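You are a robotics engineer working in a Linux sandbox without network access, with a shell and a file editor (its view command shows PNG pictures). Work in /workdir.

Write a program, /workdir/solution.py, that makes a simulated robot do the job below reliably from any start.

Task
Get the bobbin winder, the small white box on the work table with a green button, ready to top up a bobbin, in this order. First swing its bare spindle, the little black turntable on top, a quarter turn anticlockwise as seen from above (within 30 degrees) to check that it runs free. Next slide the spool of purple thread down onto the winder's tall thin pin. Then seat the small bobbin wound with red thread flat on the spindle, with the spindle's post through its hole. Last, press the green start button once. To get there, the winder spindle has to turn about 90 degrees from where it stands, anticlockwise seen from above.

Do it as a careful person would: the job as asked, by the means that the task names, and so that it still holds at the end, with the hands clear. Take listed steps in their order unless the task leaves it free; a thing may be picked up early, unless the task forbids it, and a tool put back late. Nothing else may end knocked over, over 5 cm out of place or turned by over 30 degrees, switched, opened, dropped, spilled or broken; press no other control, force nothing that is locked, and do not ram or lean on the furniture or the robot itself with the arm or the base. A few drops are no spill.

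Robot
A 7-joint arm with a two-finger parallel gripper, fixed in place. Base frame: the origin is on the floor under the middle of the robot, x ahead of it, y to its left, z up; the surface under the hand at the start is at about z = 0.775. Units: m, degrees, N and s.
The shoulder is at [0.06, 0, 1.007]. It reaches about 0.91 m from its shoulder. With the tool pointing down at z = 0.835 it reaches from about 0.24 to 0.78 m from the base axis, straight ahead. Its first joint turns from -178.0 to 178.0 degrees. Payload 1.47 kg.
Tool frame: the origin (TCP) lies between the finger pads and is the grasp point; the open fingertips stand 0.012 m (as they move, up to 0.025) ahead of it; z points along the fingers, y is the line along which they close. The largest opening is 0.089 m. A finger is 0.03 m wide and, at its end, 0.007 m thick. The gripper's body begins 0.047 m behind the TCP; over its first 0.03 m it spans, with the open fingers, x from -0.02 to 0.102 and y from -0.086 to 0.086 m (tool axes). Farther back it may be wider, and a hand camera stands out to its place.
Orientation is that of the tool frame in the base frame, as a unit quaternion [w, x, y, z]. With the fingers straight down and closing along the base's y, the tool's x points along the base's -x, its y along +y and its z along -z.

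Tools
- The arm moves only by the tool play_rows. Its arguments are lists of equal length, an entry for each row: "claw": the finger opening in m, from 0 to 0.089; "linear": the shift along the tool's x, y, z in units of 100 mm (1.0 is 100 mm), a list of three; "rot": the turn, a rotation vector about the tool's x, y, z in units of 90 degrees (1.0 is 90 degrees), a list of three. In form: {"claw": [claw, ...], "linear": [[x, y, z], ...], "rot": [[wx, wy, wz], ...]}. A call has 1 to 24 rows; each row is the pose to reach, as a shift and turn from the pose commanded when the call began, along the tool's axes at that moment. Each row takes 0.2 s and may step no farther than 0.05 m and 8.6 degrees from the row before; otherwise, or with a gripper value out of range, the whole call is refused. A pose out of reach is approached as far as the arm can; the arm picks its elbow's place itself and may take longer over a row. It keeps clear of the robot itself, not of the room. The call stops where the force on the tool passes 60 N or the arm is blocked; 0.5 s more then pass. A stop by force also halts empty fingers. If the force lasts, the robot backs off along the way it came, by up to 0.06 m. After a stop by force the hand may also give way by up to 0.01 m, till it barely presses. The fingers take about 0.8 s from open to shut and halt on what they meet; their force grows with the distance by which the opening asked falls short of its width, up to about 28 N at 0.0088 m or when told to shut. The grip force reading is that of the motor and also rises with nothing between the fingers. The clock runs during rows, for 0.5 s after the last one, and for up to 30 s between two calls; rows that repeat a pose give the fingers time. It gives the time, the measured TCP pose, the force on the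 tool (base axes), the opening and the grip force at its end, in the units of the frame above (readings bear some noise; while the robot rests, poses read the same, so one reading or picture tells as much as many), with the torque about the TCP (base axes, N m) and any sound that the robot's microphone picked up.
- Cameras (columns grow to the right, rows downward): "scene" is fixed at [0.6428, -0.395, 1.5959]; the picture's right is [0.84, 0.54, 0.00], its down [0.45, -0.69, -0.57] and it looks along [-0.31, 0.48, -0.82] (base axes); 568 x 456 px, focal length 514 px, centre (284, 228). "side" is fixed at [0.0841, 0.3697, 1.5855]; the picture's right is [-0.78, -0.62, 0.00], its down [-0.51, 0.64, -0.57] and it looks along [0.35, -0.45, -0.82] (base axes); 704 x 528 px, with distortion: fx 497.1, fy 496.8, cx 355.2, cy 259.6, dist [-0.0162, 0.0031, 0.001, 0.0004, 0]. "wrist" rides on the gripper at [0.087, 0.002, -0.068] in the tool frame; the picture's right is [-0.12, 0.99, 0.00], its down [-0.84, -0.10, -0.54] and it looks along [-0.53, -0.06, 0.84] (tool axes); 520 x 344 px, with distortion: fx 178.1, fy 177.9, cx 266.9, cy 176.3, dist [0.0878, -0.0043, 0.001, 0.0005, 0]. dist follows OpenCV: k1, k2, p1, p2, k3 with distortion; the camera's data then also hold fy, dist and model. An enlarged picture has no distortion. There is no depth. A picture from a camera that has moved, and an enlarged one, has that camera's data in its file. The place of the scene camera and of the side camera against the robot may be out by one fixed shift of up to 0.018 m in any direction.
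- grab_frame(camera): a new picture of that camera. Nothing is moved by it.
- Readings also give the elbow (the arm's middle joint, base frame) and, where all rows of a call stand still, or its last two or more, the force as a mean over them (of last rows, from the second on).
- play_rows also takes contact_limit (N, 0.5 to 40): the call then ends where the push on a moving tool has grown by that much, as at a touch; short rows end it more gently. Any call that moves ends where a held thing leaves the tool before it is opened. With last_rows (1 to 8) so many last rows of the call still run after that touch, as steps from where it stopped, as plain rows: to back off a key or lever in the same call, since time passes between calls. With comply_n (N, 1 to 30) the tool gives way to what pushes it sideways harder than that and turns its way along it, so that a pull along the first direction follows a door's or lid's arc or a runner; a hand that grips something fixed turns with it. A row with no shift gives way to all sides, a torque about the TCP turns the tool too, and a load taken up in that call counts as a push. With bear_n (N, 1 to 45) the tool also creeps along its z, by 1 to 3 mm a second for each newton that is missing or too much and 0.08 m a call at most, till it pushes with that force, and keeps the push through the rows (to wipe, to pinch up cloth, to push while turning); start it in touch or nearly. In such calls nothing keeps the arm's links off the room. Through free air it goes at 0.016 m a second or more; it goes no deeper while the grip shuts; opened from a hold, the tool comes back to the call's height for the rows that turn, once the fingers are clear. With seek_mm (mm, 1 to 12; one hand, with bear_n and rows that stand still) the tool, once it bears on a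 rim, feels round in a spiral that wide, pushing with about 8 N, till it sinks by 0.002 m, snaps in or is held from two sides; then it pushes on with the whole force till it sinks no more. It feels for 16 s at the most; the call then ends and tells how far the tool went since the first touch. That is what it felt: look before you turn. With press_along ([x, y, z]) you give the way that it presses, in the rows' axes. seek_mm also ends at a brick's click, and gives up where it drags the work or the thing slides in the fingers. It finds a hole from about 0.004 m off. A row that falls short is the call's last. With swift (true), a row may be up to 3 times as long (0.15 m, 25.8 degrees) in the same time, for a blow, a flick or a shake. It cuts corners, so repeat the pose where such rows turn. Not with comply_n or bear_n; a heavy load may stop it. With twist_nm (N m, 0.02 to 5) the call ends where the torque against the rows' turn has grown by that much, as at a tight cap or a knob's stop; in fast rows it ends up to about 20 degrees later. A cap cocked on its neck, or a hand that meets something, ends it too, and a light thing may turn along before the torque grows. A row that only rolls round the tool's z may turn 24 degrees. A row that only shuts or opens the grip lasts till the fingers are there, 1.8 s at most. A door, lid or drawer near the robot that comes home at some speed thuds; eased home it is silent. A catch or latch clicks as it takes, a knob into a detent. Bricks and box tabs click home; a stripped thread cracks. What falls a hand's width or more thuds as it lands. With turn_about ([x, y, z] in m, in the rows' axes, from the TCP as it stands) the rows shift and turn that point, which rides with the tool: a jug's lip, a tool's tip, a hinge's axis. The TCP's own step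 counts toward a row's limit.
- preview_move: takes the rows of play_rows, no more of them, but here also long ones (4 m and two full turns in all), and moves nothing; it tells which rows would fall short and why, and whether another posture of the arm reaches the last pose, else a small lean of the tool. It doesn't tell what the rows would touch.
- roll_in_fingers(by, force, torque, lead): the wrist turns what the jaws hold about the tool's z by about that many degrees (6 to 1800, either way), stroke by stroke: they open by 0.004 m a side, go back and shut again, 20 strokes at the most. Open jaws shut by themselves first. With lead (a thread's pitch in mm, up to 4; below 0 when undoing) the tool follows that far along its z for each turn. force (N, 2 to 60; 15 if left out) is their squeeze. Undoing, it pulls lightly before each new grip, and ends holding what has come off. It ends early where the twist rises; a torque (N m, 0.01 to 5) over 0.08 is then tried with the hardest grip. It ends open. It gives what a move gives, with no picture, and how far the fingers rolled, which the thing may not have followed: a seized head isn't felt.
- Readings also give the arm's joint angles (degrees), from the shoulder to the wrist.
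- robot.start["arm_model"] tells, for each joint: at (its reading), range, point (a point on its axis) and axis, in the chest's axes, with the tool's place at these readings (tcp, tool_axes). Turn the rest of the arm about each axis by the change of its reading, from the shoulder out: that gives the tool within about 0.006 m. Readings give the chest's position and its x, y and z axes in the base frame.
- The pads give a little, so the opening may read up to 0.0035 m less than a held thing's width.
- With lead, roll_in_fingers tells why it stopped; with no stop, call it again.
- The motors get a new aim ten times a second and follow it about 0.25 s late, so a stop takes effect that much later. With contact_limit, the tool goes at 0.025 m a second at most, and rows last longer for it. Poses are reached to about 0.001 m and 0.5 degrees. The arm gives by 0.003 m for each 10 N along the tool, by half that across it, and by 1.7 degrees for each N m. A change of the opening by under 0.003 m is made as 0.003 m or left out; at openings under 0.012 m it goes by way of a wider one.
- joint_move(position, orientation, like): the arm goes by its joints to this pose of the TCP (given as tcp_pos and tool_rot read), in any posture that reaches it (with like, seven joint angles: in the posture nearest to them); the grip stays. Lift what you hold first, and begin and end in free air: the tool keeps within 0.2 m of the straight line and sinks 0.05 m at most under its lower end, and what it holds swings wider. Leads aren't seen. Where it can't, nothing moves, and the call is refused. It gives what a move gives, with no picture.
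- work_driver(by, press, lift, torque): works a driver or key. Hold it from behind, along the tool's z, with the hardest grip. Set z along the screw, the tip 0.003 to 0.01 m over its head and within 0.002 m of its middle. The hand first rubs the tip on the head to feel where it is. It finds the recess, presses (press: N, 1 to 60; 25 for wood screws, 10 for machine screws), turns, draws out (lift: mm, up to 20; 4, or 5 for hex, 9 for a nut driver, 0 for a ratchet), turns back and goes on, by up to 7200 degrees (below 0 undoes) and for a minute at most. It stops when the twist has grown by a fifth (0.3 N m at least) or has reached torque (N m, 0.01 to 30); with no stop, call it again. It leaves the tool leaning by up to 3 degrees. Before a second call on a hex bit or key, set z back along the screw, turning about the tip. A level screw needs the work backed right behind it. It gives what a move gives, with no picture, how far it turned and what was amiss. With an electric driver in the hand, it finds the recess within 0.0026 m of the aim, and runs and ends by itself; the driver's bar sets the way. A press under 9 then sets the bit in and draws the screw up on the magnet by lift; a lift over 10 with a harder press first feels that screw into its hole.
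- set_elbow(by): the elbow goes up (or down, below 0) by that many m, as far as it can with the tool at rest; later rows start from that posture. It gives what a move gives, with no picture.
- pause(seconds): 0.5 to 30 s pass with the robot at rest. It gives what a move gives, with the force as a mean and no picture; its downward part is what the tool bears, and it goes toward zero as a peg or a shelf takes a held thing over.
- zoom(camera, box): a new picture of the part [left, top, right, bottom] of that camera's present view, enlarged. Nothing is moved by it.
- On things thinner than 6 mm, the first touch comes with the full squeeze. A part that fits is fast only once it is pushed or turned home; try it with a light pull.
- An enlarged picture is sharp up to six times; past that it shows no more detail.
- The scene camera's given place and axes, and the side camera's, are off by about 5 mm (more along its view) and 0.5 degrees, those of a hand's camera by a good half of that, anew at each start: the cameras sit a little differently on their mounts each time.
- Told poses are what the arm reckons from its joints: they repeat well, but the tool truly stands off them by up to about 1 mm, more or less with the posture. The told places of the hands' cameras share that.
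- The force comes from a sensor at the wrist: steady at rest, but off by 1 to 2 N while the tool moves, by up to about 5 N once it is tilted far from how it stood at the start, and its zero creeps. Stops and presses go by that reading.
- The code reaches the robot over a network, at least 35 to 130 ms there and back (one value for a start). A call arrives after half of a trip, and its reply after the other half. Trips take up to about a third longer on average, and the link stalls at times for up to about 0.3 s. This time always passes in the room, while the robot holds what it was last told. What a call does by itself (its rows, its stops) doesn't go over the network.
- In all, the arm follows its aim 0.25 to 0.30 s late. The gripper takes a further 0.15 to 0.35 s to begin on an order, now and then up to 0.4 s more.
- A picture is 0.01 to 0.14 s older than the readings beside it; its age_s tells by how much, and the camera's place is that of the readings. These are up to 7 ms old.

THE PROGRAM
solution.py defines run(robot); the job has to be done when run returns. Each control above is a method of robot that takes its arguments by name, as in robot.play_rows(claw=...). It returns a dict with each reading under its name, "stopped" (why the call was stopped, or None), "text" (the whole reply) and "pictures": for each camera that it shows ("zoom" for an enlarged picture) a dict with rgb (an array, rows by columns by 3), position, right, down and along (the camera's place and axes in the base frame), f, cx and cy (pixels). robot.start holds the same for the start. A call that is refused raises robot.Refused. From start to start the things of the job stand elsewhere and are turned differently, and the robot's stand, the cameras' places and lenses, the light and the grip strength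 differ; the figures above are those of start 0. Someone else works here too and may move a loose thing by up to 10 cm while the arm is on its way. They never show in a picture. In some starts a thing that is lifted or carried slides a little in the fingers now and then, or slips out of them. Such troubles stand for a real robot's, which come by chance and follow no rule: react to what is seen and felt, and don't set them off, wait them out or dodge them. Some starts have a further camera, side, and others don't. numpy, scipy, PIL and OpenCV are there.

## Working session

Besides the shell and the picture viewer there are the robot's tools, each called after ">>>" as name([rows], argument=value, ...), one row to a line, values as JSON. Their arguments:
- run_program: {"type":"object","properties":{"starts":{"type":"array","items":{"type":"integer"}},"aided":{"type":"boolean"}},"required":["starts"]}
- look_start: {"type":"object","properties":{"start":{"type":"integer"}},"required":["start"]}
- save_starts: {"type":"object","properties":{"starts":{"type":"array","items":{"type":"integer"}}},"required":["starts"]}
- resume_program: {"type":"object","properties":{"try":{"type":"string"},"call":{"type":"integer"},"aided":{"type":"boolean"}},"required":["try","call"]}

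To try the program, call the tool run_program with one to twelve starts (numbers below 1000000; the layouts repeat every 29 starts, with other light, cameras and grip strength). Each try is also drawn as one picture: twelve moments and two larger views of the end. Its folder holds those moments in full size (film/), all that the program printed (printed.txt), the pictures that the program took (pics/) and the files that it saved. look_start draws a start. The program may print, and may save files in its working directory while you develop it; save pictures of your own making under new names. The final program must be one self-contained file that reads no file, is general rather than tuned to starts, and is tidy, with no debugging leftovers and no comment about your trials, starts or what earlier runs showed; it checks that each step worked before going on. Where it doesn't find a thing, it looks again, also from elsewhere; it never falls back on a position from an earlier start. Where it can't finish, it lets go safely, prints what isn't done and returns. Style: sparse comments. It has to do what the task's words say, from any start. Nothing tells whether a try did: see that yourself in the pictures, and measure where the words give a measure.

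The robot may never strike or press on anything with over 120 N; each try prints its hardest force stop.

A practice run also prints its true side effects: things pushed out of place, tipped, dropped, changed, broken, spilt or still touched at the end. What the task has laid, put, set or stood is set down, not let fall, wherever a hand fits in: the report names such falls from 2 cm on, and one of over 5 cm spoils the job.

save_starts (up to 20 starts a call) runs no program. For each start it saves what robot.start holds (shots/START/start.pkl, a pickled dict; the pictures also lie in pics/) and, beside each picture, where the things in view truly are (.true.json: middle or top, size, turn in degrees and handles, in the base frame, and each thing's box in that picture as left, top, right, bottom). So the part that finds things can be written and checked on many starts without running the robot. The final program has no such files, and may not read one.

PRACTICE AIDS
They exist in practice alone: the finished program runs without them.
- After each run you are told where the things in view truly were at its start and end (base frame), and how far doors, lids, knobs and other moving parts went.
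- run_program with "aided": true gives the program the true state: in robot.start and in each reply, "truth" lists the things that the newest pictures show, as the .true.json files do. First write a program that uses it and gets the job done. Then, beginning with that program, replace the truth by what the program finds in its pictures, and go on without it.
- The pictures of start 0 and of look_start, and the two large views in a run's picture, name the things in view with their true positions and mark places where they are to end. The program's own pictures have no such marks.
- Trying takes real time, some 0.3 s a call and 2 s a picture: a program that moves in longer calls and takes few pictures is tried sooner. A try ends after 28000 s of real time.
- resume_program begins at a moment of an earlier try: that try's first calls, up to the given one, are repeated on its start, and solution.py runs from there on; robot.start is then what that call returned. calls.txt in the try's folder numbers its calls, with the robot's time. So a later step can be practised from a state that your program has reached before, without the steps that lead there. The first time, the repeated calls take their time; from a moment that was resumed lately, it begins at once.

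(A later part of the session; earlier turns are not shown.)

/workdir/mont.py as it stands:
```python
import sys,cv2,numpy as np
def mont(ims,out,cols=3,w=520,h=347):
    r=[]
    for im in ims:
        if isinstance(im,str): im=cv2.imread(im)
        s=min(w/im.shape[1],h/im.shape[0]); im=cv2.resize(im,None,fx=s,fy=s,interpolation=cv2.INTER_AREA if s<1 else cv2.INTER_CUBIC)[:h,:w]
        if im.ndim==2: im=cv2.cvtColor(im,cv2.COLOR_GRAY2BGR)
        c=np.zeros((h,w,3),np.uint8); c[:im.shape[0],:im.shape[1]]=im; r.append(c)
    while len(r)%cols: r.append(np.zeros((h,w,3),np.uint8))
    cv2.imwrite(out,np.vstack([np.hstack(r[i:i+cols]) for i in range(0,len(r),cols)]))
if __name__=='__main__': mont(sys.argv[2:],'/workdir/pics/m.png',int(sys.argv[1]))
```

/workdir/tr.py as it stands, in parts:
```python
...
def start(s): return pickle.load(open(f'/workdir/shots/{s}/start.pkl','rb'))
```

View /workdir/pics/m.png

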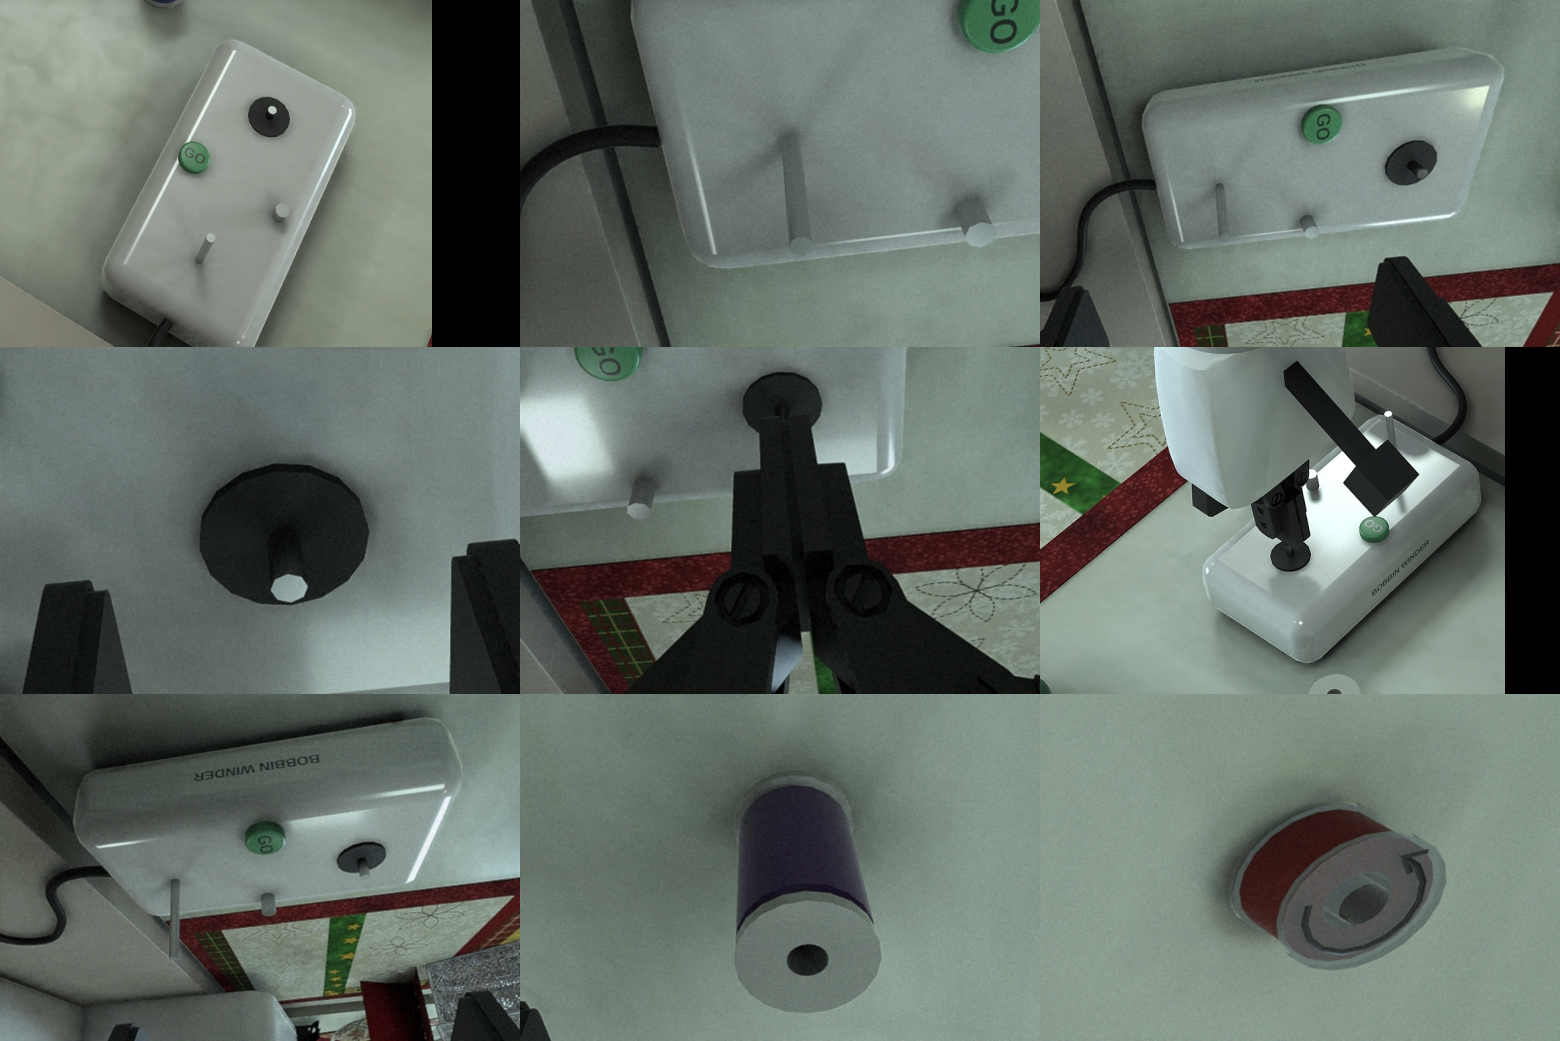

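```bash
cd /workdir; cat > explib.py <<'E'
import numpy as np, pickle, cv2
from scipy.spatial.transform import Rotation as Rot
np.set_printoptions(suppress=True,linewidth=200)
def quatR(q): return Rot.from_quat([q[1],q[2],q[3],q[0]]).as_matrix()
def att(h,lean=0):
    return Rot.from_euler('z',h,degrees=True).as_matrix()@np.diag([1.,-1,-1])@Rot.from_euler('y',lean,degrees=True).as_matrix()
def wrap(a): return (a+180)%360-180
def az(p): return np.degrees(np.arctan2(p[1],p[0]-.06))
def hl(R): return np.degrees(np.arctan2(R[0,1],-R[1,1])), np.degrees(np.arctan2(R[2,0],-R[2,2]))
def proj(c,P):
    d=np.atleast_2d(P)-c['position']; z=d@c['along']; x=d@c['right']/z; y=d@c['down']/z
    if 'dist' in c:
        k1,k2,p1,p2,k3=c['dist']; r=x*x+y*y; s=1+k1*r+k2*r*r+k3*r**3
        x,y=x*s+2*p1*x*y+p2*(r+2*x*x),y*s+p1*(r+2*y*y)+2*p2*x*y
    return np.stack([c['f']*x+c['cx'],c.get('fy',c['f'])*y+c['cy']],1)
class Arm:
    def __init__(s,robot):
        s.r=robot; s.log=[]; s.upd(robot.start); s.claw=0.089
        c=robot.start['pictures'].get('wrist') or robot.grab_frame(camera='wrist')['pictures']['wrist']; s.c0=c
        s.cp=s.R.T@(c['position']-s.p); s.cR=s.R.T@np.stack([c['right'],c['down'],c['along']],1)
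    def upd(s,d):
        s.d=d; s.p=np.array(d['tcp_pos']); s.R=quatR(d['tool_rot'])
    def cam(s):
        c=dict(s.c0); c['position']=s.p+s.R@s.cp; c['right'],c['down'],c['along']=(s.R@s.cR).T; return c
    def show(s,tag,p,R):
        d=s.d; ex=[k for k in d if k not in s.r.start and k not in ('truth',"joints allow a turn about the tool's z of")]
        print(tag,'t',d['time'],s.p,'err',np.round((s.p-p)*1000,1),np.round(Rot.from_matrix(s.R.T@R).as_rotvec(degrees=True),1),'F',d['wrist_force'],d['moment'],d['grip_width'],d['grasp_force'],np.round(d['joint angles']).astype(int),d['stopped'] or '',{k:d[k] for k in ex} or '')
    def go(s,p,h=None,lean=None,claw=None,step=.04,hold=0,tag='go',**kw):
        h0,l0=hl(s.R); h=h0 if h is None else h; lean=l0 if lean is None else lean; s.claw=s.claw if claw is None else claw
        p=np.array(p,float); p0=s.p; f0=wrap(h0-az(p0)); f0+=360*round((-s.d['joint angles'][6]-f0)/360); f1=wrap(h-az(p))
        h0=f0+az(p0); h=f1+az(p)
        n=int(max(1,np.ceil(np.linalg.norm(p-p0)/step),np.ceil(np.hypot(h-h0,lean-l0)/7.5)))
        P=[(p0+(p-p0)*k,att(h0+(h-h0)*k,l0+(lean-l0)*k)) for k in list(np.arange(1,n+1)/n)+[1]*hold]
        for i in range(0,len(P),24):
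            Q=P[i:i+24]
            d=s.r.play_rows(claw=[s.claw]*len(Q),linear=[(s.R.T@(q-s.p)*10).tolist() for q,_ in Q],rot=[(Rot.from_matrix(s.R.T@R).as_rotvec(degrees=True)/90).tolist() for _,R in Q],**kw)
            s.upd(d)
            if d['stopped']: break
        if tag: s.show(tag,p,P[-1][1])
        return d
    def rel(s,v,n=1,claw=None,hold=0,tag='rel',turn=0,**kw):
        s.claw=s.claw if claw is None else claw; f=list(np.arange(1,n+1)/n)+[1]*hold; p=s.p+v; R=s.R
        d=s.r.play_rows(claw=[s.claw]*len(f),linear=[(s.R.T@np.array(v)*10*k).tolist() for k in f],rot=[[0,0,turn*k/90] for k in f],**kw); s.upd(d); s.show(tag,p,R); return d
    def zoom(s,P,rad,name,cam='wrist'):
        c=s.cam() if cam=='wrist' else s.r.start['pictures'][cam]
        u=proj(c,P)[0]; h=rad*c['f']/((np.array(P)-c['position'])@c['along'])
        d=s.r.zoom(camera=cam,box=[int(u[0]-h),int(u[1]-h),int(u[0]+h),int(u[1]+h)])
        z=d['pictures']['zoom']; s.log.append((name,z,s.p,s.R,d.get('truth'))); cv2.imwrite(name+'.png',z['rgb'][:,:,::-1]); return d
    def grab(s,name,cam='wrist'):
        d=s.r.grab_frame(camera=cam); z=d['pictures'][cam]; s.log.append((name,z,s.p,s.R,d.get('truth'))); cv2.imwrite(name+'.png',z['rgb'][:,:,::-1]); return d
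def things(d):
    T={}
    for t in d['truth']: T.setdefault(t['name'],t)
    return T
E
cat explib.py > solution.py; cat >> solution.py <<'E'
def run(robot):
    a=Arm(robot)
    try: main(robot,a)
    finally: pickle.dump(a.log,open('log.pkl','wb'))
def main(robot,a):
    T=things(robot.start); Z=np.array([0,0,1.])
    sp=np.array(T['winder spindle']['centre']); pin=np.array(T['winder spool pin']['top']); bt=np.array(T['winder start button']['centre'])
    so=np.array(T['thread spool']['centre']); bo=np.array(T['wound bobbin']['centre'])
    a.go([.55,-.1,1.05],-90,0,claw=.06)
    for i,(h,l,dx,dz) in enumerate([(-135,0,0,.05),(-90,0,0,.05),(0,0,0,.05),(90,0,0,.05),(135,0,0,.05),(135,25,0,.05),(135,-20,0,.06),(135,0,.06,.07),(135,0,-.06,.07)]):
        a.go(sp+Z*.09,tag='') if i else 0
        a.go(sp+Z*.09,h,l,tag='')
        a.go(sp+Z*dz+att(h)[:,0]*dx,h,l); a.zoom(sp+Z*.004,.022,f'sp{i}')
    a.go(sp+Z*.045,45,0,claw=.02)
    for i in range(4): a.go(sp+Z*.045,45,0,tag='fix')
    for v in [[.0003,0,0]]*4+[[-.0003,0,0]]*5+[[0,.0003,0]]*4+[[0,-.0003,0]]*5: a.rel(v)
    for i in range(2): a.go(sp+Z*.029,45,0,step=.004,contact_limit=4)
    a.zoom(sp+Z*.004,.025,'post_open')
    a.rel([0,0,0],claw=0,hold=3,tag='shut')
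    a.zoom(sp+Z*.004,.025,'post_shut')
    for i in range(3): a.rel([0,0,0],n=5,turn=-30,hold=2,tag='turn')
    a.zoom(sp+Z*.004,.025,'post_turned')
    a.rel([0,0,0],claw=.02,hold=2,tag='open')
    d=a.zoom(sp+Z*.004,.025,'post_open2'); print(things(d).get('winder spindle'))
    a.go(sp+Z*.1,claw=.055)
    for i,(h,l,dx,dz) in enumerate([(135,0,0,.085),(90,0,0,.085),(135,0,-.05,.085),(135,-20,0,.085),(0,0,0,.085)]):
        a.go(pin+Z*dz+att(h)[:,0]*dx,h,l,tag=''); a.zoom(pin+Z*.03,.03,f'pin{i}')
    a.go(so+Z*.12,90,0); a.zoom(so,.04,'so0')
    a.go(so+Z*.065,90,0); a.zoom(so,.04,'so1')
    for i in range(2): a.go(so+Z*.02,90,0,step=.01,contact_limit=4)
    a.zoom(so,.04,'so2')
    a.rel([0,0,0],claw=.02,hold=3,tag='shut'); a.zoom(so,.04,'so3')
    a.go(so+Z*.125,90,0); a.zoom(a.p-Z*.02,.04,'so4'); a.grab('so4w')
    for i in range(3): a.go(pin+Z*(.046+.047+.006),90,0)
    a.zoom(a.p-Z*.035,.05,'so5')
    a.go(pin+Z*(.047-.002),90,0,step=.004,contact_limit=4); a.zoom(a.p-Z*.03,.045,'so6')
    a.rel([0,0,0],claw=.05,hold=2,tag='open')
    a.go(pin+Z*.12); a.zoom(pin+Z*.027,.04,'so7')
    a.go([.4,0,.92],90,0)
    a.go(bo+Z*.1,90,0,claw=.04); a.zoom(bo,.025,'bo0')
    a.go(bo+Z*.045,90,0); a.zoom(bo,.02,'bo1')
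    a.go(bo+Z*.012,90,0,step=.003,contact_limit=3); a.rel([0,0,0],hold=2)
    a.rel([0,0,.003],hold=2); a.zoom(bo,.02,'bo2')
    a.rel([0,0,0],claw=.012,hold=3,tag='shut'); a.zoom(bo,.02,'bo3'); g=a.p-bo
    a.go(bo+Z*.12,90,0); a.zoom(a.p-g,.02,'bo4')
    a.go([.45,-.04,.88],90,0)
    a.go(sp+Z*.085,90,0)
    for i in range(3): a.go(sp+Z*(g[2]+.006+.02),90,0)
    a.zoom(a.p-g-Z*.008,.028,'bo5')
    a.go(sp+Z*(g[2]+.006-.002),90,0,step=.002,contact_limit=3); a.zoom(a.p-g-Z*.004,.024,'bo6')
    d=a.rel([0,0,0],hold=3,bear_n=6,seek_mm=3); print(d['text'])
    a.zoom(a.p-g-Z*.004,.024,'bo7')
    a.rel([0,0,0],claw=.035,hold=2,tag='open')
    a.go(sp+Z*.055); a.zoom(sp+Z*.006,.022,'bo8')
    a.go(sp+Z*.1,claw=0); a.go(bt+Z*.1,120,0)
    a.go(bt+Z*.035,120,0)
    a.go(bt+Z*.03,120,0,step=.002,contact_limit=3)
    for i in range(16):
        d=a.rel([0,0,-.0007],hold=2,tag='press')
        if abs(d['wrist_force'][2])>25: break
    a.go(bt+Z*.1); d=a.zoom(sp,.07,'end'); print(things(d).get('winder spindle'))
E
```

```text
(no output)
```

>>> run_program(starts=[0], aided=true)

```text
start 0: the program ran to its end; ended at 175 s after 150 calls; force stops 0; side effects: none; picture: runs/003_start0/film.png
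truly, at the start (base frame, m): winder spindle middle [0.643, -0.044, 0.795], turned to -0.0 degrees (shut 0.0, open 360.0); thread spool middle [0.323, 0.036, 0.775], turned 49.0 degrees; winder spool pin top [0.645, -0.139, 0.793], turned -179.0 degrees; wound bobbin middle [0.346, 0.232, 0.754], turned -96.0 degrees; winder bobbin seat top [0.643, -0.044, 0.795], turned -179.0 degrees; winder start button middle [0.617, -0.09, 0.796], slid to -0.0 (shut 0.0, open 0.003); lid middle [0.364, -0.312, 0.864], turned 135.0 degrees; bead jar middle [0.364, -0.312, 0.822], turned 135.0 degrees; bobbin winder plug middle [0.538, -0.301, 0.813], turned 91.0 degrees; cream hoop middle [0.439, -0.446, 0.784], turned -54.0 degrees; bobbin winder cord middle [0.662, -0.266, 0.79]
truly, at the end (base frame, m): winder spindle middle [0.64, -0.043, 0.795], turned to 108.6 degrees (shut 0.0, open 360.0); thread spool middle [0.341, -0.17, 0.764], turned 20.0 degrees; winder spool pin top [0.644, -0.138, 0.793], turned -178.0 degrees; wound bobbin middle [0.64, -0.044, 0.804], turned -96.0 degrees; winder bobbin seat top [0.64, -0.043, 0.795], turned -178.0 degrees; winder start button middle [0.615, -0.09, 0.796], slid to -0.0 (shut 0.0, open 0.003); bobbin winder middle [0.642, -0.088, 0.793], turned -178.0 degrees; thread spool middle [0.546, 0.019, 0.775], turned 40.0 degrees; bobbin winder cord middle [0.662, -0.265, 0.79]; bobbin winder plug middle [0.538, -0.301, 0.813], turned 91.0 degrees; press ram middle [0.628, 0.151, 0.87], slid to -0.0 (shut 0.0, open 0.024); snap press lever middle [0.608, 0.167, 0.977], turned to -0.0 degrees (shut 0.0, open 50.0); bead dish middle [0.687, -0.381, 0.793], turned -126.0 degrees; lid middle [0.364, -0.312, 0.864], turned 135.0 degrees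; bead jar middle [0.364, -0.312, 0.822], turned 135.0 degrees; thread spool middle [0.661, 0.266, 0.775], turned 5.0 degrees
truly, parts that move: winder spindle turns from 0 (shut) to 360 (open) degrees: -0 at the start, -0 to 108.6 on the way, 108.6 at the end; winder start button slides from 0 (shut) to 3 (open) mm: -0 at the start, -0 to 3 on the way, -0 at the end; snap press lever turns from 0 (shut) to 50 (open) degrees: -0 at the start, -0 to -0 on the way, -0 at the end; press ram slides from 0 (shut) to 24 (open) mm: -0 at the start, -0 to -0 on the way, -0 at the end; sewing machine presser foot slides from 0 (shut) to 18 (open) mm: 0.3 at the start, 0.3 to 0.3 on the way, 0.3 at the end
8]  {'mean force': [-0.09, -0.04, 1.53]}
press t 160.5 [ 0.6168 -0.0901  0.822 ] err [0.  0.  0.4] [0. 0. 0.] F [-0.3, 0.2, 1.9] [-0.04, -0.04, 0.0] 0.0 21.9 [ -31   30   25  104  -16   50 -118]  {'mean force': [-0.22, -0.01, 1.88]}
press t 161.7 [ 0.6169 -0.0898  0.8215] err [0.1 0.3 0.2] [0. 0. 0.] F [-0.2, 0.1, 2.3] [-0.02, -0.02, 0.0] 0.0 21.9 [ -31   30   25  104  -16   50 -118]  {'mean force': [-0.27, -0.02, 2.21]}
press t 163.0 [ 0.6169 -0.09    0.8206] err [ 0.  -0.2 -0.2] [0. 0. 0.] F [-0.4, 0.2, 3.1] [-0.02, -0.01, -0.01] 0.0 22.1 [ -31   30   25  104  -16   50 -118]  {'mean force': [-0.62, -0.02, 3.01], 'heard': 'click'}
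press t 164.2 [ 0.6169 -0.09    0.8206] err [0.  0.  0.7] [0. 0. 0.] F [-0.5, 0.0, 2.9] [0.0, -0.02, 0.0] 0.0 22.9 [ -31   30   25  104  -16   50 -118]  {'mean force': [-0.6, -0.01, 3.1]}
press t 165.4 [ 0.6166 -0.0901  0.82  ] err [-0.3 -0.1  0.1] [0. 0. 0.] F [-0.7, 0.1, 3.7] [-0.02, 0.0, -0.01] 0.0 21.7 [ -31   30   25  104  -16   49 -118]  {'mean force': [-0.78, 0.08, 3.48]}
press t 166.6 [ 0.6166 -0.0901  0.8196] err [0.  0.  0.3] [0. 0. 0.] F [-1.0, 0.2, 4.0] [-0.03, 0.02, -0.01] 0.0 22.5 [ -31   31   25  104  -16   49 -118]  {'mean force': [-1.14, 0.11, 4.14]}
press t 167.9 [ 0.6166 -0.0901  0.8195] err [0.  0.  0.6] [0. 0. 0.] F [-2.0, 0.3, 6.3] [-0.01, 0.05, 0.0] 0.0 22.1 [ -31   31   25  104  -16   49 -118]  {'mean force': [-2.31, 0.24, 6.16]}
press t 169.1 [ 0.6166 -0.0901  0.8195] err [0.  0.  0.7] [0. 0. 0.] F [-2.2, -0.2, 6.2] [0.05, 0.03, 0.0] 0.0 22.1 [ -31   31   25  104  -16   49 -118]  {'mean force': [-2.28, 0.23, 6.15]}
press t 170.3 [ 0.6166 -0.0901  0.8195] err [0.  0.  0.7] [0. 0. 0.] F [-3.6, 0.4, 8.1] [-0.02, 0.0, 0.0] 0.0 21.8 [ -31   31   25  104  -16   49 -118]  {'mean force': [-3.31, 0.29, 7.99]}
press t 171.6 [ 0.6166 -0.0901  0.8195] err [0.  0.  0.7] [0. 0. 0.] F [-4.3, 0.4, 9.8] [0.0, 0.06, -0.01] 0.0 21.5 [ -31   31   25  104  -16   49 -118]  {'mean force': [-4.35, 0.36, 9.74]}
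press t 172.8 [ 0.6166 -0.0901  0.8195] err [0.  0.  0.7] [0. 0. 0.] F [-4.3, 0.3, 9.5] [0.01, 0.06, 0.0] 0.0 21.8 [ -31   31   25  104  -16   49 -118]  {'mean force': [-4.33, 0.35, 9.74]}
go t 174.6 [ 0.6173 -0.0904  0.8896] err [ 0.3 -0.4 -6.4] [-0.1  0.1 -0. ] F [-0.1, -0.1, 0.1] [0.01, -0.01, 0.0] 0.0 22.3 [ -32   24   27  101  -13   58 -120]  
{'name': 'winder spindle', 'centre': [0.64, -0.043, 0.795], 'moves': 'turns', 'axis': [0.0, 0.0, 1.0], 'pivot': [0.64, -0.043, 0.793], 'now': 108.6, 'shut_open': [0.0, 360.0]}
```

```bash
cd /workdir/runs/003_start0; sed -E 's/\[ *-?[0-9]+( +-?[0-9]+){6}\]//; s/ +/ /g; s/mean force/mf/' printed.txt | grep -v -E '^(chest|elbow|joint|tool_rot|tcp_pos|time|moment|grip_w|grasp_f|wrist_f)' | awk '/^rel/{print $4,$5,$6,$7;next}{print}' | cut -c1-210 | sed -n 6,88p; python3 /workdir/mont.py 4 sp2.png sp5.png post_open.png post_turned.png pin0.png pin3.png so2.png so3.png so4.png so5.png bo1.png bo3.png bo5.png bo6.png bo7.png bo8.png
```

```text
go t 26.1 [ 0.6426 -0.0443 0.8445] err [-0.4 -0.3 -0.5] [-0.1 -0.3 0.2] F [-0.5, -0.2, -0.5] [0.04, -0.08, 0.0] 0.0599 0.0 
go t 29.7 [ 0.6426 -0.0433 0.8444] err [-0.4 0.7 -0.6] [-0.1 -0.1 0.3] F [-0.3, -0.5, 0.7] [0.04, -0.07, -0.04] 0.0599 0.1 
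go t 34.1 [ 0.6423 -0.0434 0.8552] err [-0.7 0.6 0.2] [-0. -0.3 0.2] F [0.2, -0.5, -0.6] [0.02, 0.01, 0.0] 0.0599 0.2 
go t 37.5 [ 0.6011 -0.0028 0.8649] err [ 0.5 -1.2 -0.1] [ 0.1 0.3 -0.2] F [0.0, -0.4, -0.2] [0.04, 0.01, 0.0] 0.0599 0.1 
go t 40.6 [ 0.686 -0.0865 0.8644] err [ 0.6 -0.1 -0.6] [ 0. 0.1 -0. ] F [0.3, -0.5, -0.5] [0.07, 0.05, 0.0] 0.0599 0.1 
go t 43.8 [ 0.6425 -0.0443 0.8402] err [-0.5 -0.3 0.2] [-0.3 0. -0.1] F [-0.4, 0.1, -0.3] [-0.01, -0.04, 0.0] 0.02 0.0 
fix t 44.6 [ 0.6434 -0.0434 0.8402] err [0.4 0.6 0.2] [0.3 0.1 0.1] F [-0.3, -0.3, -0.1] [0.04, -0.03, 0.0] 0.02 0.1 
fix t 45.4 [ 0.6423 -0.0442 0.8402] err [-0.7 -0.2 0.2] [-0.3 0. 0. ] F [-0.3, -0.1, 0.1] [0.01, -0.04, -0.01] 0.02 0.1 
fix t 46.3 [ 0.644 -0.0441 0.8395] err [ 1. -0.1 -0.5] [-0.3 0. 0. ] F [-0.2, -0.1, -0.4] [0.0, -0.04, 0.0] 0.02 0.0 
fix t 47.1 [ 0.6424 -0.044 0.84 ] err [-0.6 0. -0. ] [0.3 0.1 0. ] F [0.1, -0.4, -0.1] [0.05, 0.02, 0.0] 0.02 0.0 
[ 0.6425 -0.0439 0.8402]
[ 0.6425 -0.0439 0.8401]
[ 0.6433 -0.0432 0.8403]
[ 0.644 -0.0441 0.8404]
[ 0.644 -0.044 0.8403]
[ 0.6435 -0.0432 0.8401]
[ 0.6425 -0.044 0.84
[ 0.6425 -0.044 0.8402]
[ 0.6425 -0.0439 0.8401]
[ 0.6425 -0.044 0.8402]
[ 0.6425 -0.044 0.8402]
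[ 0.642 -0.043 0.8403]
[ 0.6421 -0.0431 0.8404]
[ 0.6421 -0.0431 0.8403]
[ 0.6421 -0.0431 0.8403]
[ 0.6427 -0.044 0.8404]
[ 0.6426 -0.0438 0.8402]
[ 0.6426 -0.0438 0.8403]
go t 63.8 [ 0.6432 -0.0443 0.8232] err [ 0.2 -0.3 -0.8] [ 0.2 -0.3 0. ] F [0.1, -0.2, -0.5] [0.03, 0.01, 0.0] 0.02 0.1 
go t 64.7 [ 0.6431 -0.0438 0.8248] err [0.1 0.2 0.8] [-0.3 0.1 0. ] F [-0.2, -0.2, -0.2] [0.02, -0.03, 0.0] 0.02 0.1 
shut t 66.6 [ 0.6421 -0.0446 0.8244] err [-1. -0.8 -0.4] [-0.1 -0. 0. ] F [-0.4, -0.2, 0.0] [0.06, 0.02, -0.01] 0.0049 26.9 {'mf': [-0.04, -0.31, 0.08]}
turn t 68.8 [ 0.6424 -0.0448 0.8244] err [ 0.3 -0.2 0. ] [ 0.5 -0.1 29.7] F [2.1, -2.1, -0.2] [-0.01, 0.02, 0.0] 0.0049 27.0 {'mf': [2.23, -1.95, -0.24]}
turn t 70.8 [ 0.6424 -0.0446 0.8244] err [0. 0.2 0. ] [-0.1 -0.3 30.2] F [0.4, -1.0, -0.1] [0.04, 0.02, 0.0] 0.0049 26.5 {'mf': [0.48, -1.4, -0.23]}
turn t 72.8 [ 0.6429 -0.0442 0.8245] err [0.5 0.4 0.1] [-0.2 0.2 29.8] F [0.1, -0.2, -0.2] [0.04, -0.01, 0.01] 0.0049 26.7 {'mf': [0.41, -0.32, -0.28]}
open t 74.6 [ 0.6429 -0.0442 0.8245] err [0. 0. 0.] [0. 0. 0.] F [0.0, -0.3, -0.5] [0.05, 0.0, 0.0] 0.02 0.0 {'mf': [0.09, -0.31, -0.39]}
{'name': 'winder spindle', 'centre': [0.642, -0.044, 0.795], 'moves': 'turns', 'axis': [0.0, 0.0, 1.0], 'pivot': [0.642, -0.044, 0.793], 'now': 89.4, 'shut_open': [0.0, 360.0]}
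go t 76.2 [ 0.6429 -0.0432 0.8952] err [-0.1 0.8 0.2] [-0. 0. -0.] F [0.2, 0.0, -0.4] [0.0, 0.02, -0.01] 0.0547 0.0 
go t 91.3 [0.3219 0.0344 0.8957] err [-1.1 -1.6 0.7] [-0.2 0.3 0.5] F [0.1, -0.3, -0.4] [0.03, 0.01, -0.01] 0.0547 0.0 
go t 92.5 [0.3232 0.0363 0.8399] err [ 0.2 0.3 -0.1] [ 0.1 -0.1 -0.1] F [0.8, 0.3, 0.3] [-0.03, 0.1, 0.0] 0.0547 0.1 
go t 95.1 [0.3224 0.0364 0.795 ] err [-0.6 0.4 0. ] [ 0.1 -0.2 -0.2] F [0.1, -0.4, -0.5] [0.05, 0.02, 0.0] 0.0547 0.1 
go t 95.9 [0.3233 0.0354 0.7952] err [ 0.3 -0.6 0.2] [-0.3 -0. -0.2] F [-0.2, -0.4, -0.1] [0.05, -0.03, 0.0] 0.0547 0.2 
shut t 98.2 [0.3235 0.0358 0.7951] err [ 0.2 0.4 -0.1] [0. 0. 0.] F [0.0, -0.2, -0.4] [0.02, 0.01, 0.0] 0.0301 25.7 {'mf': [-0.06, -0.11, -0.22]}
go t 99.8 [0.3226 0.0362 0.9004] err [-0.4 0.2 0.4] [0.2 0.1 0.3] F [-0.1, -0.1, -0.4] [0.0, -0.02, 0.0] 0.0301 25.7 
go t 101.2 [ 0.4237 -0.0196 0.8972] err [-221.3 119.4 5.2] [-0.3 -0.3 0.3] F [-0.3, 0.0, -0.3] [0.0, -0.04, 0.01] 0.02 0.1 stopped in row 4: the held thing left the tool; the commanded pose is now the measured 
go t 103.2 [ 0.6449 -0.139 0.8916] err [-0.1 0. -0.4] [-0.2 0.1 -0.1] F [0.1, 0.0, -0.5] [0.0, 0.01, 0.0] 0.02 0.1 
go t 104.0 [ 0.645 -0.1389 0.8924] err [0. 0.1 0.4] [ 0.2 -0.1 -0.2] F [-0.1, -0.2, -0.5] [0.02, -0.01, 0.0] 0.02 0.0 
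go t 107.6 [ 0.6451 -0.1395 0.8378] err [ 0.1 -0.5 -0.2] [-0.1 0.1 0.2] F [0.1, -0.1, -0.5] [0.02, 0.02, 0.01] 0.02 0.0 
open t 109.7 [ 0.6452 -0.1396 0.8382] err [ 0.1 -0.1 0.4] [ 0.1 -0.1 0. ] F [-0.1, 0.1, -0.4] [-0.02, -0.01, 0.01] 0.05 0.0 {'mf': [-0.1, 0.08, -0.38]}
go t 110.8 [ 0.6452 -0.1385 0.9127] err [ 0.2 0.5 -0.3] [0. 0. 0.] F [0.3, -0.1, -0.1] [0.01, 0.04, 0.0] 0.05 0.2 
go t 114.0 [ 0.4003 -0.0001 0.9211] err [ 0.3 -0.1 1.1] [0. 0. 0.2] F [-0.1, 0.0, -0.4] [0.0, -0.01, 0.0] 0.05 0.0 
go t 116.9 [0.3466 0.2312 0.8532] err [ 0.6 -0.8 -0.8] [0. 0. 0.2] F [0.1, -0.5, -0.3] [0.06, 0.01, 0.0] 0.04 0.1 
go t 118.2 [0.3454 0.2316 0.7983] err [-0.6 -0.4 -0.7] [-0.2 0.2 -0.3] F [0.1, 0.2, -0.4] [-0.03, 0.01, 0.0] 0.04 0.1 
go t 121.1 [0.3466 0.2316 0.7726] err [ 0.6 -0.4 6.6] [ 0.2 -0.1 0.2] F [0.0, -0.1, 1.0] [-0.01, 0.0, 0.0] 0.04 0.0 stopped in row 11: the force on the tool changed by as much as was asked; the commanded pose n
[0.3457 0.2325 0.7725] err
[0.3457 0.2325 0.7755] err
shut t 126.5 [0.3457 0.2326 0.7755] err [0. 0.1 0. ] [0. 0. 0.] F [-0.3, 0.2, -0.4] [-0.03, -0.06, -0.01] 0.0203 21.1 {'mf': [-0.08, 0.15, -0.49]}
go t 128.1 [0.3456 0.2323 0.8744] err [-0.4 0.3 0.4] [0. 0. 0.2] F [0.3, -0.2, -0.2] [0.02, 0.05, -0.01] 0.0203 22.3 
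go t 131.2 [ 0.4495 -0.0394 0.8795] err [-0.5 0.6 -0.5] [-0.2 -0.1 -0.4] F [0.1, 0.2, -0.5] [-0.04, 0.01, -0.01] 0.0203 21.3 
go t 133.6 [ 0.6425 -0.044 0.8805] err [-0.5 0. 0.5] [ 0.3 0.2 -0. ] F [0.3, -0.1, -0.2] [0.01, 0.04, -0.01] 0.0203 21.1 
go t 134.6 [ 0.6428 -0.0447 0.8424] err [-0.2 -0.7 -0.1] [ 0. 0. -0.] F [0.3, 0.2, -0.6] [-0.03, 0.04, 0.0] 0.0203 22.1 
go t 135.4 [ 0.6424 -0.0438 0.8426] err [-0.6 0.2 0.1] [ 0. 0. -0.] F [0.2, 0.1, -0.6] [-0.01, 0.02, 0.0] 0.0203 21.5 
go t 136.2 [ 0.644 -0.0442 0.843 ] err [ 1. -0.2 0.5] [ 0. 0. -0.] F [0.3, 0.0, -0.5] [0.0, 0.05, 0.0] 0.0203 21.6 
go t 138.3 [ 0.643 -0.0437 0.8334] err [ 0. 0.3 12.9] [-0.1 -0.1 -0. ] F [-0.3, 0.3, -0.4] [0.01, 0.03, 0.0] 0.0203 21.7 stopped in row 6: the force on the tool changed by as much as was asked; the commanded po
[ 0.6401 -0.0429 0.826
mf: [-0.67, 0.73, 4.82]
the tool went since the first touch: [-0.0028, 0.0005, -0.0067]
stopped in row 4: it sank and bears again, or is held from two sides; the commanded pose is now the measured one
open t 147.1 [ 0.6401 -0.0427 0.8269] err [0. 0.2 0.9] [0. 0. 0.] F [-0.1, 0.3, -0.2] [-0.05, -0.01, 0.0] 0.0347 0.1 {'mf': [0.1, 0.16, -0.75]}
go t 147.9 [ 0.6432 -0.0439 0.8496] err [ 0.2 0.1 -0.4] [-0.2 0. 0.1] F [-0.2, -0.3, -0.6] [0.04, -0.03, 0.0] 0.0347 0.1 
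go t 149.2 [ 0.6427 -0.0437 0.8949] err [-0.3 0.3 -0.1] [ 0. 0.2 -0.1] F [0.0, 0.1, -0.2] [-0.02, 0.0, -0.01] 0.0 22.9 
go t 150.8 [ 0.6172 -0.0903 0.8962] err [ 0.2 -0.3 0.2] [0.1 0.1 0.4] F [-0.3, 0.3, -0.4] [-0.03, -0.04, 0.0] 0.0 22.4 
go t 151.9 [ 0.6171 -0.0899 0.8317] err [0.1 0.1 0.7] [ 0.4 -0.1 -0.3] F [0.2, 0.0, 0.2] [0.0, 0.02, 0.0] 0.0 22.4 
go t 153.1 [ 0.6166 -0.0899 0.8251] err [-0.4 0.1 -0.9] [-0.3 -0.2 -0.3] F [-0.2, 0.0, -0.1] [0.0, -0.02, 0.0] 0.0 22.2 
press t 154.4 [ 0.6168 -0.0899 0.8244] err [0.2 0. 0. ] [0. 0. 0.] F [0.1, 0.0, 0.0] [0.01, 0.02, -0.01] 0.0 21.9 {'mf': [0.01, -0.14, -0.15]}
press t 155.6 [ 0.6168 -0.0899 0.8245] err [0. 0. 0.8] [0. 0. 0.] F [-0.1, -0.1, -0.2] [0.02, 0.0, 0.0] 0.0 22.6 {'mf': [-0.05, -0.18, -0.16]}
press t 156.8 [ 0.6167 -0.0899 0.8232] err [-0.1 0. -0.6] [0. 0. 0.] F [0.0, 0.0, -0.2] [-0.01, -0.01, 0.0] 0.0 22.6 {'mf': [-0.01, -0.11, -0.25]}
press t 158.1 [ 0.6169 -0.0899 0.8227] err [0.2 0. 0.2] [ 0.1 0.1 -0. ] F [0.4, -0.1, 0.7] [0.01, 0.0, 0.0] 0.0 22.1 {'mf': [0.08, -0.11, 0.6]}
press t 159.3 [ 0.6168 -0.0901 0.8223] err [-0.1 -0.2 0.3] [-0.1 0.1 -0. ] F [-0.4, -0.2, 1.6] [0.03, -0.04, 0.0] 0.0 22.3 {'mf': [-0.09, -0.04, 1.53]}
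press t 160.5 [ 0.6168 -0.0901 0.822 ] err [0. 0. 0.4] [0. 0. 0.] F [-0.3, 0.2, 1.9] [-0.04, -0.04, 0.0] 0.0 21.9 {'mf': [-0.22, -0.01, 1.88]}
press t 161.7 [ 0.6169 -0.0898 0.8215] err [0.1 0.3 0.2] [0. 0. 0.] F [-0.2, 0.1, 2.3] [-0.02, -0.02, 0.0] 0.0 21.9 {'mf': [-0.27, -0.02, 2.21]}
press t 163.0 [ 0.6169 -0.09 0.8206] err [ 0. -0.2 -0.2] [0. 0. 0.] F [-0.4, 0.2, 3.1] [-0.02, -0.01, -0.01] 0.0 22.1 {'mf': [-0.62, -0.02, 3.01], 'heard': 'click'}
press t 164.2 [ 0.6169 -0.09 0.8206] err [0. 0. 0.7] [0. 0. 0.] F [-0.5, 0.0, 2.9] [0.0, -0.02, 0.0] 0.0 22.9 {'mf': [-0.6, -0.01, 3.1]}
press t 165.4 [ 0.6166 -0.0901 0.82 ] err [-0.3 -0.1 0.1] [0. 0. 0.] F [-0.7, 0.1, 3.7] [-0.02, 0.0, -0.01] 0.0 21.7 {'mf': [-0.78, 0.08, 3.48]}
```

View /workdir/pics/m.png

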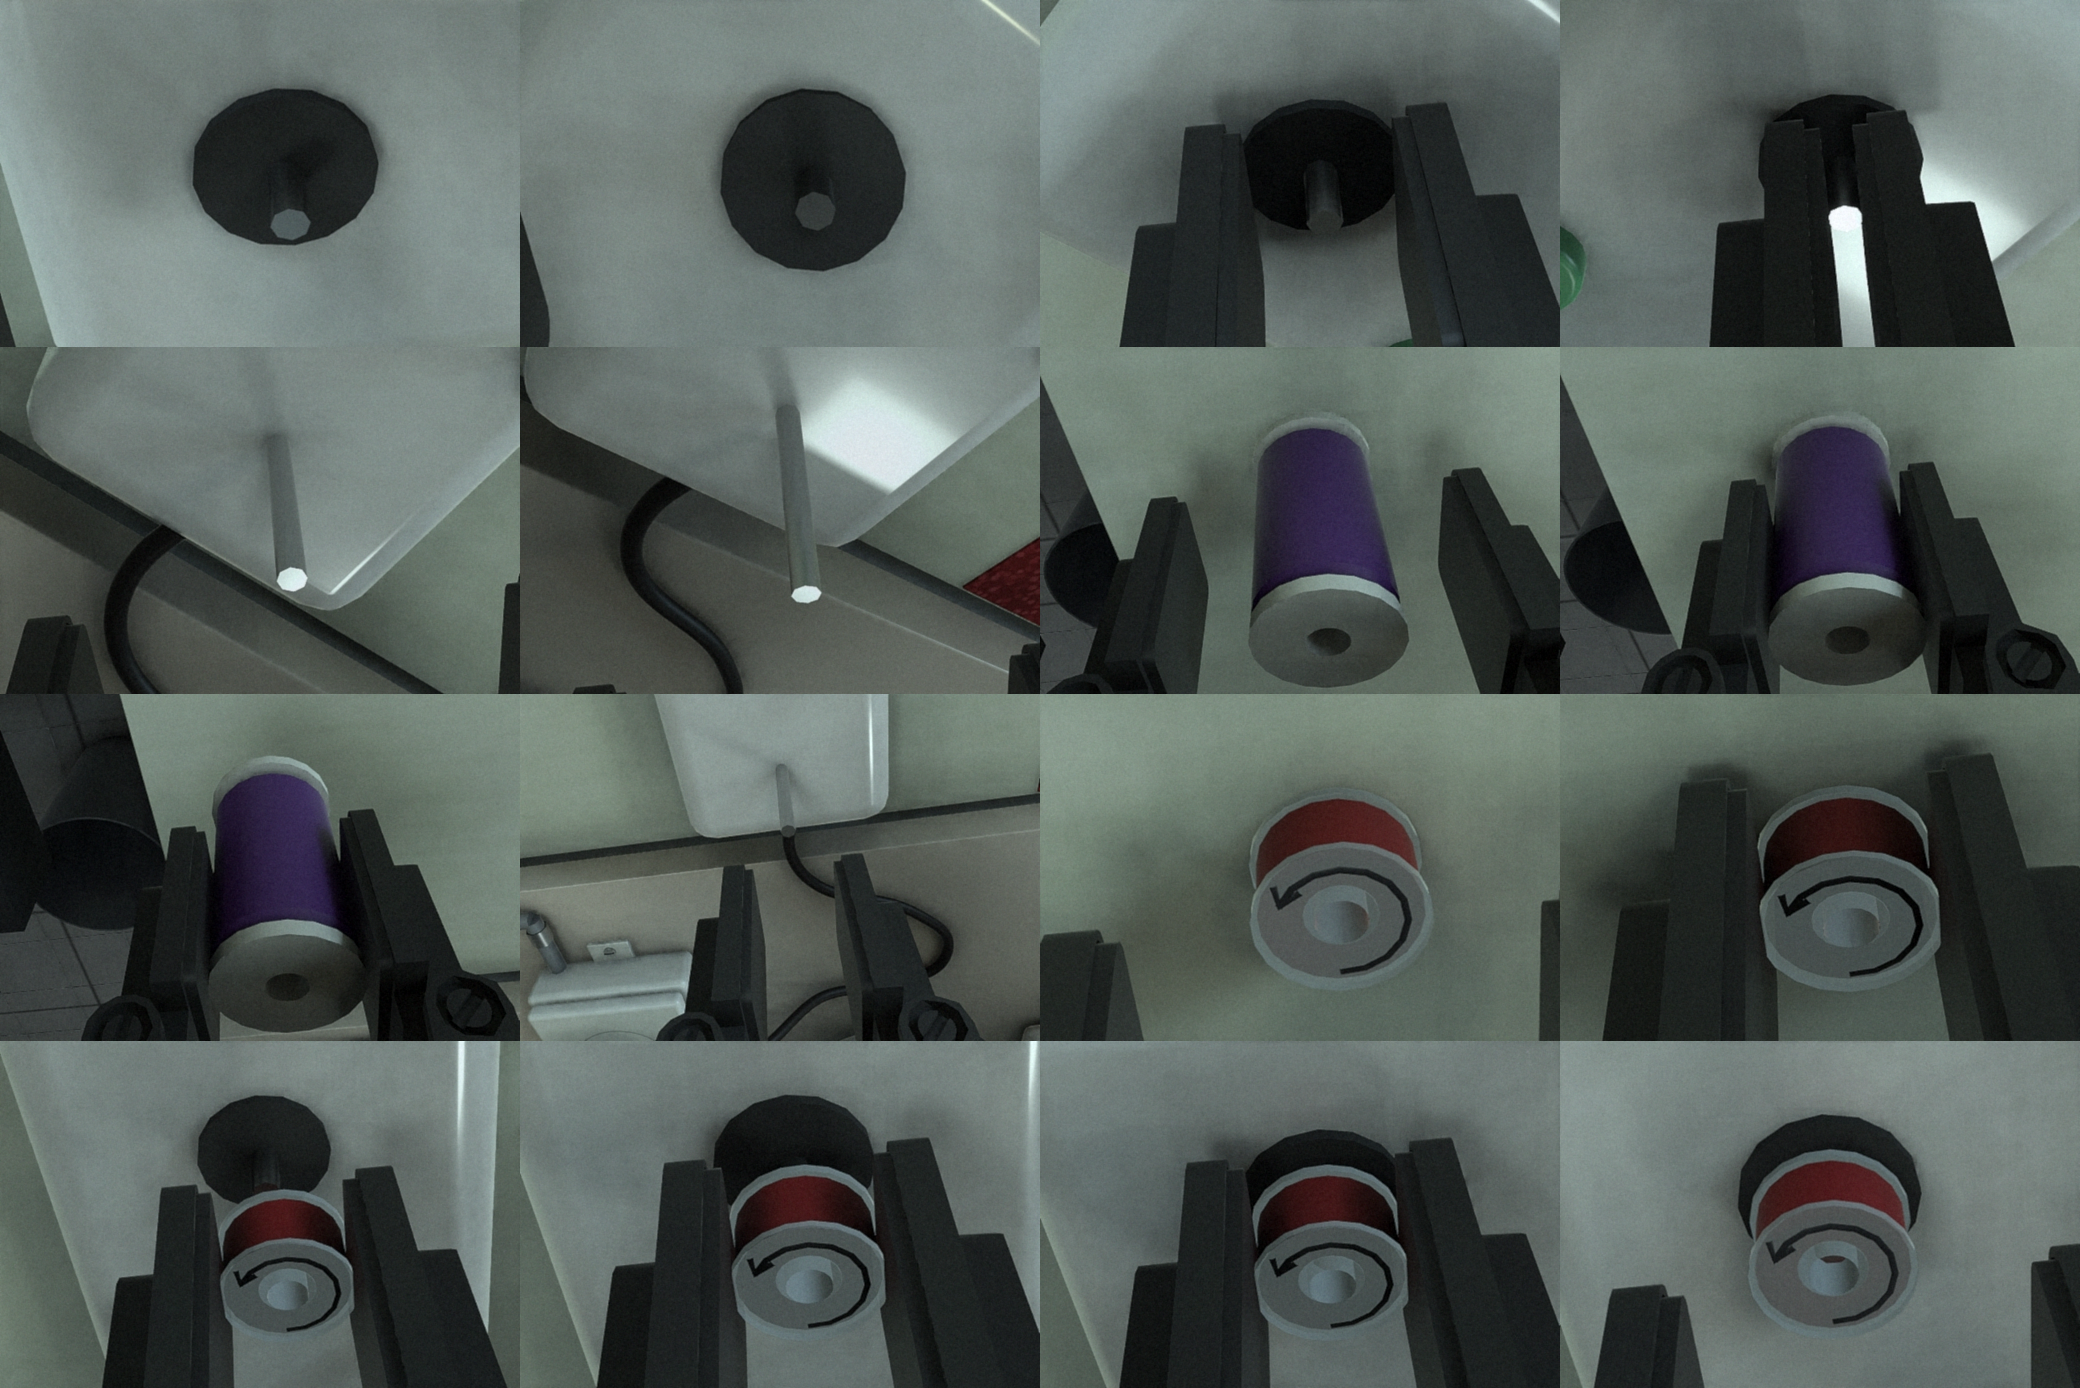

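```bash
cd /workdir; awk '$2>128 && $2<150' runs/003_start0/calls.txt | tr '\n' ';'; cat explib.py > solution.py; cat >> solution.py <<'E'
def run(robot):
    a=Arm(robot)
    try: main(robot,a)
    finally: pickle.dump(a.log,open('log.pkl','wb'))
def main(robot,a):
    Z=np.array([0,0,1.]); a.claw=.012
    sp=np.array([.6415,-.0435,.795]); 
    def tr(d):
        T=things(d); print('   ',[(n,T[n]['centre'],T[n].get('now'),T[n].get('tilt')) for n in T if n in('winder spindle','wound bobbin')])
    for k,(dx,dy) in enumerate([(0,0),(-.8,0),(0,.8),(0,-.8),(.8,0),(-.8,.8),(.8,.8),(-.8,-.8),(.8,-.8),(0,1.6),(-1.6,0),(-.8,1.6),(.8,1.6)]):
        q=np.array([sp[0]+dx/1000,sp[1]+dy/1000,.8355])
        a.rel(q-a.p,n=2,tag='up')
        d=a.rel([0,0,-.005],n=4,contact_limit=2.5,tag='peck')
        if not d['stopped'] and d['wrist_force'][2]<1.5: break
    tr(a.zoom(a.p-Z*.025,.024,'in'))
    for i in range(16):
        d=a.rel([0,0,-.001],hold=2,tag='press')
        if abs(d['wrist_force'][2])>22: break
    tr(a.zoom(a.p-Z*.025,.024,'in2'))
    a.rel([0,0,.004],hold=2)
    a.rel([0,0,0],claw=.035,hold=2,tag='open')
    a.go(sp+Z*.055); tr(a.zoom(sp+Z*.006,.022,'bo8'))
    a.go(sp+Z*.045,90,-30); tr(a.zoom(sp+Z*.006,.022,'bo9'))
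    a.go(sp+Z*.1,90,0)
    bt=np.array([.616,-.09,.796])
    a.go(bt+Z*.1,120,0,claw=0); a.go(bt+Z*.035,120,0)
    d=a.rel([0,0,-.02],n=20,contact_limit=8); print(d['text'])
    d=a.rel([0,0,.06],n=4); tr(a.zoom(sp,.05,'end'))
    d=robot.pause(seconds=3); print(d.get('heard')); tr(a.zoom(sp,.05,'end2'))
E
```

```text
114 128.1 s play_rows;115 128.2 s zoom;116 131.2 s play_rows;117 133.6 s play_rows;118 134.6 s play_rows;119 135.4 s play_rows;120 136.2 s play_rows;121 136.3 s zoom;122 138.3 s play_rows;123 138.4 s zoom;124 145.1 s play_rows;125 145.2 s zoom;126 147.1 s play_rows;127 147.9 s play_rows;128 148.0 s zoom;129 149.2 s play_rows;
```

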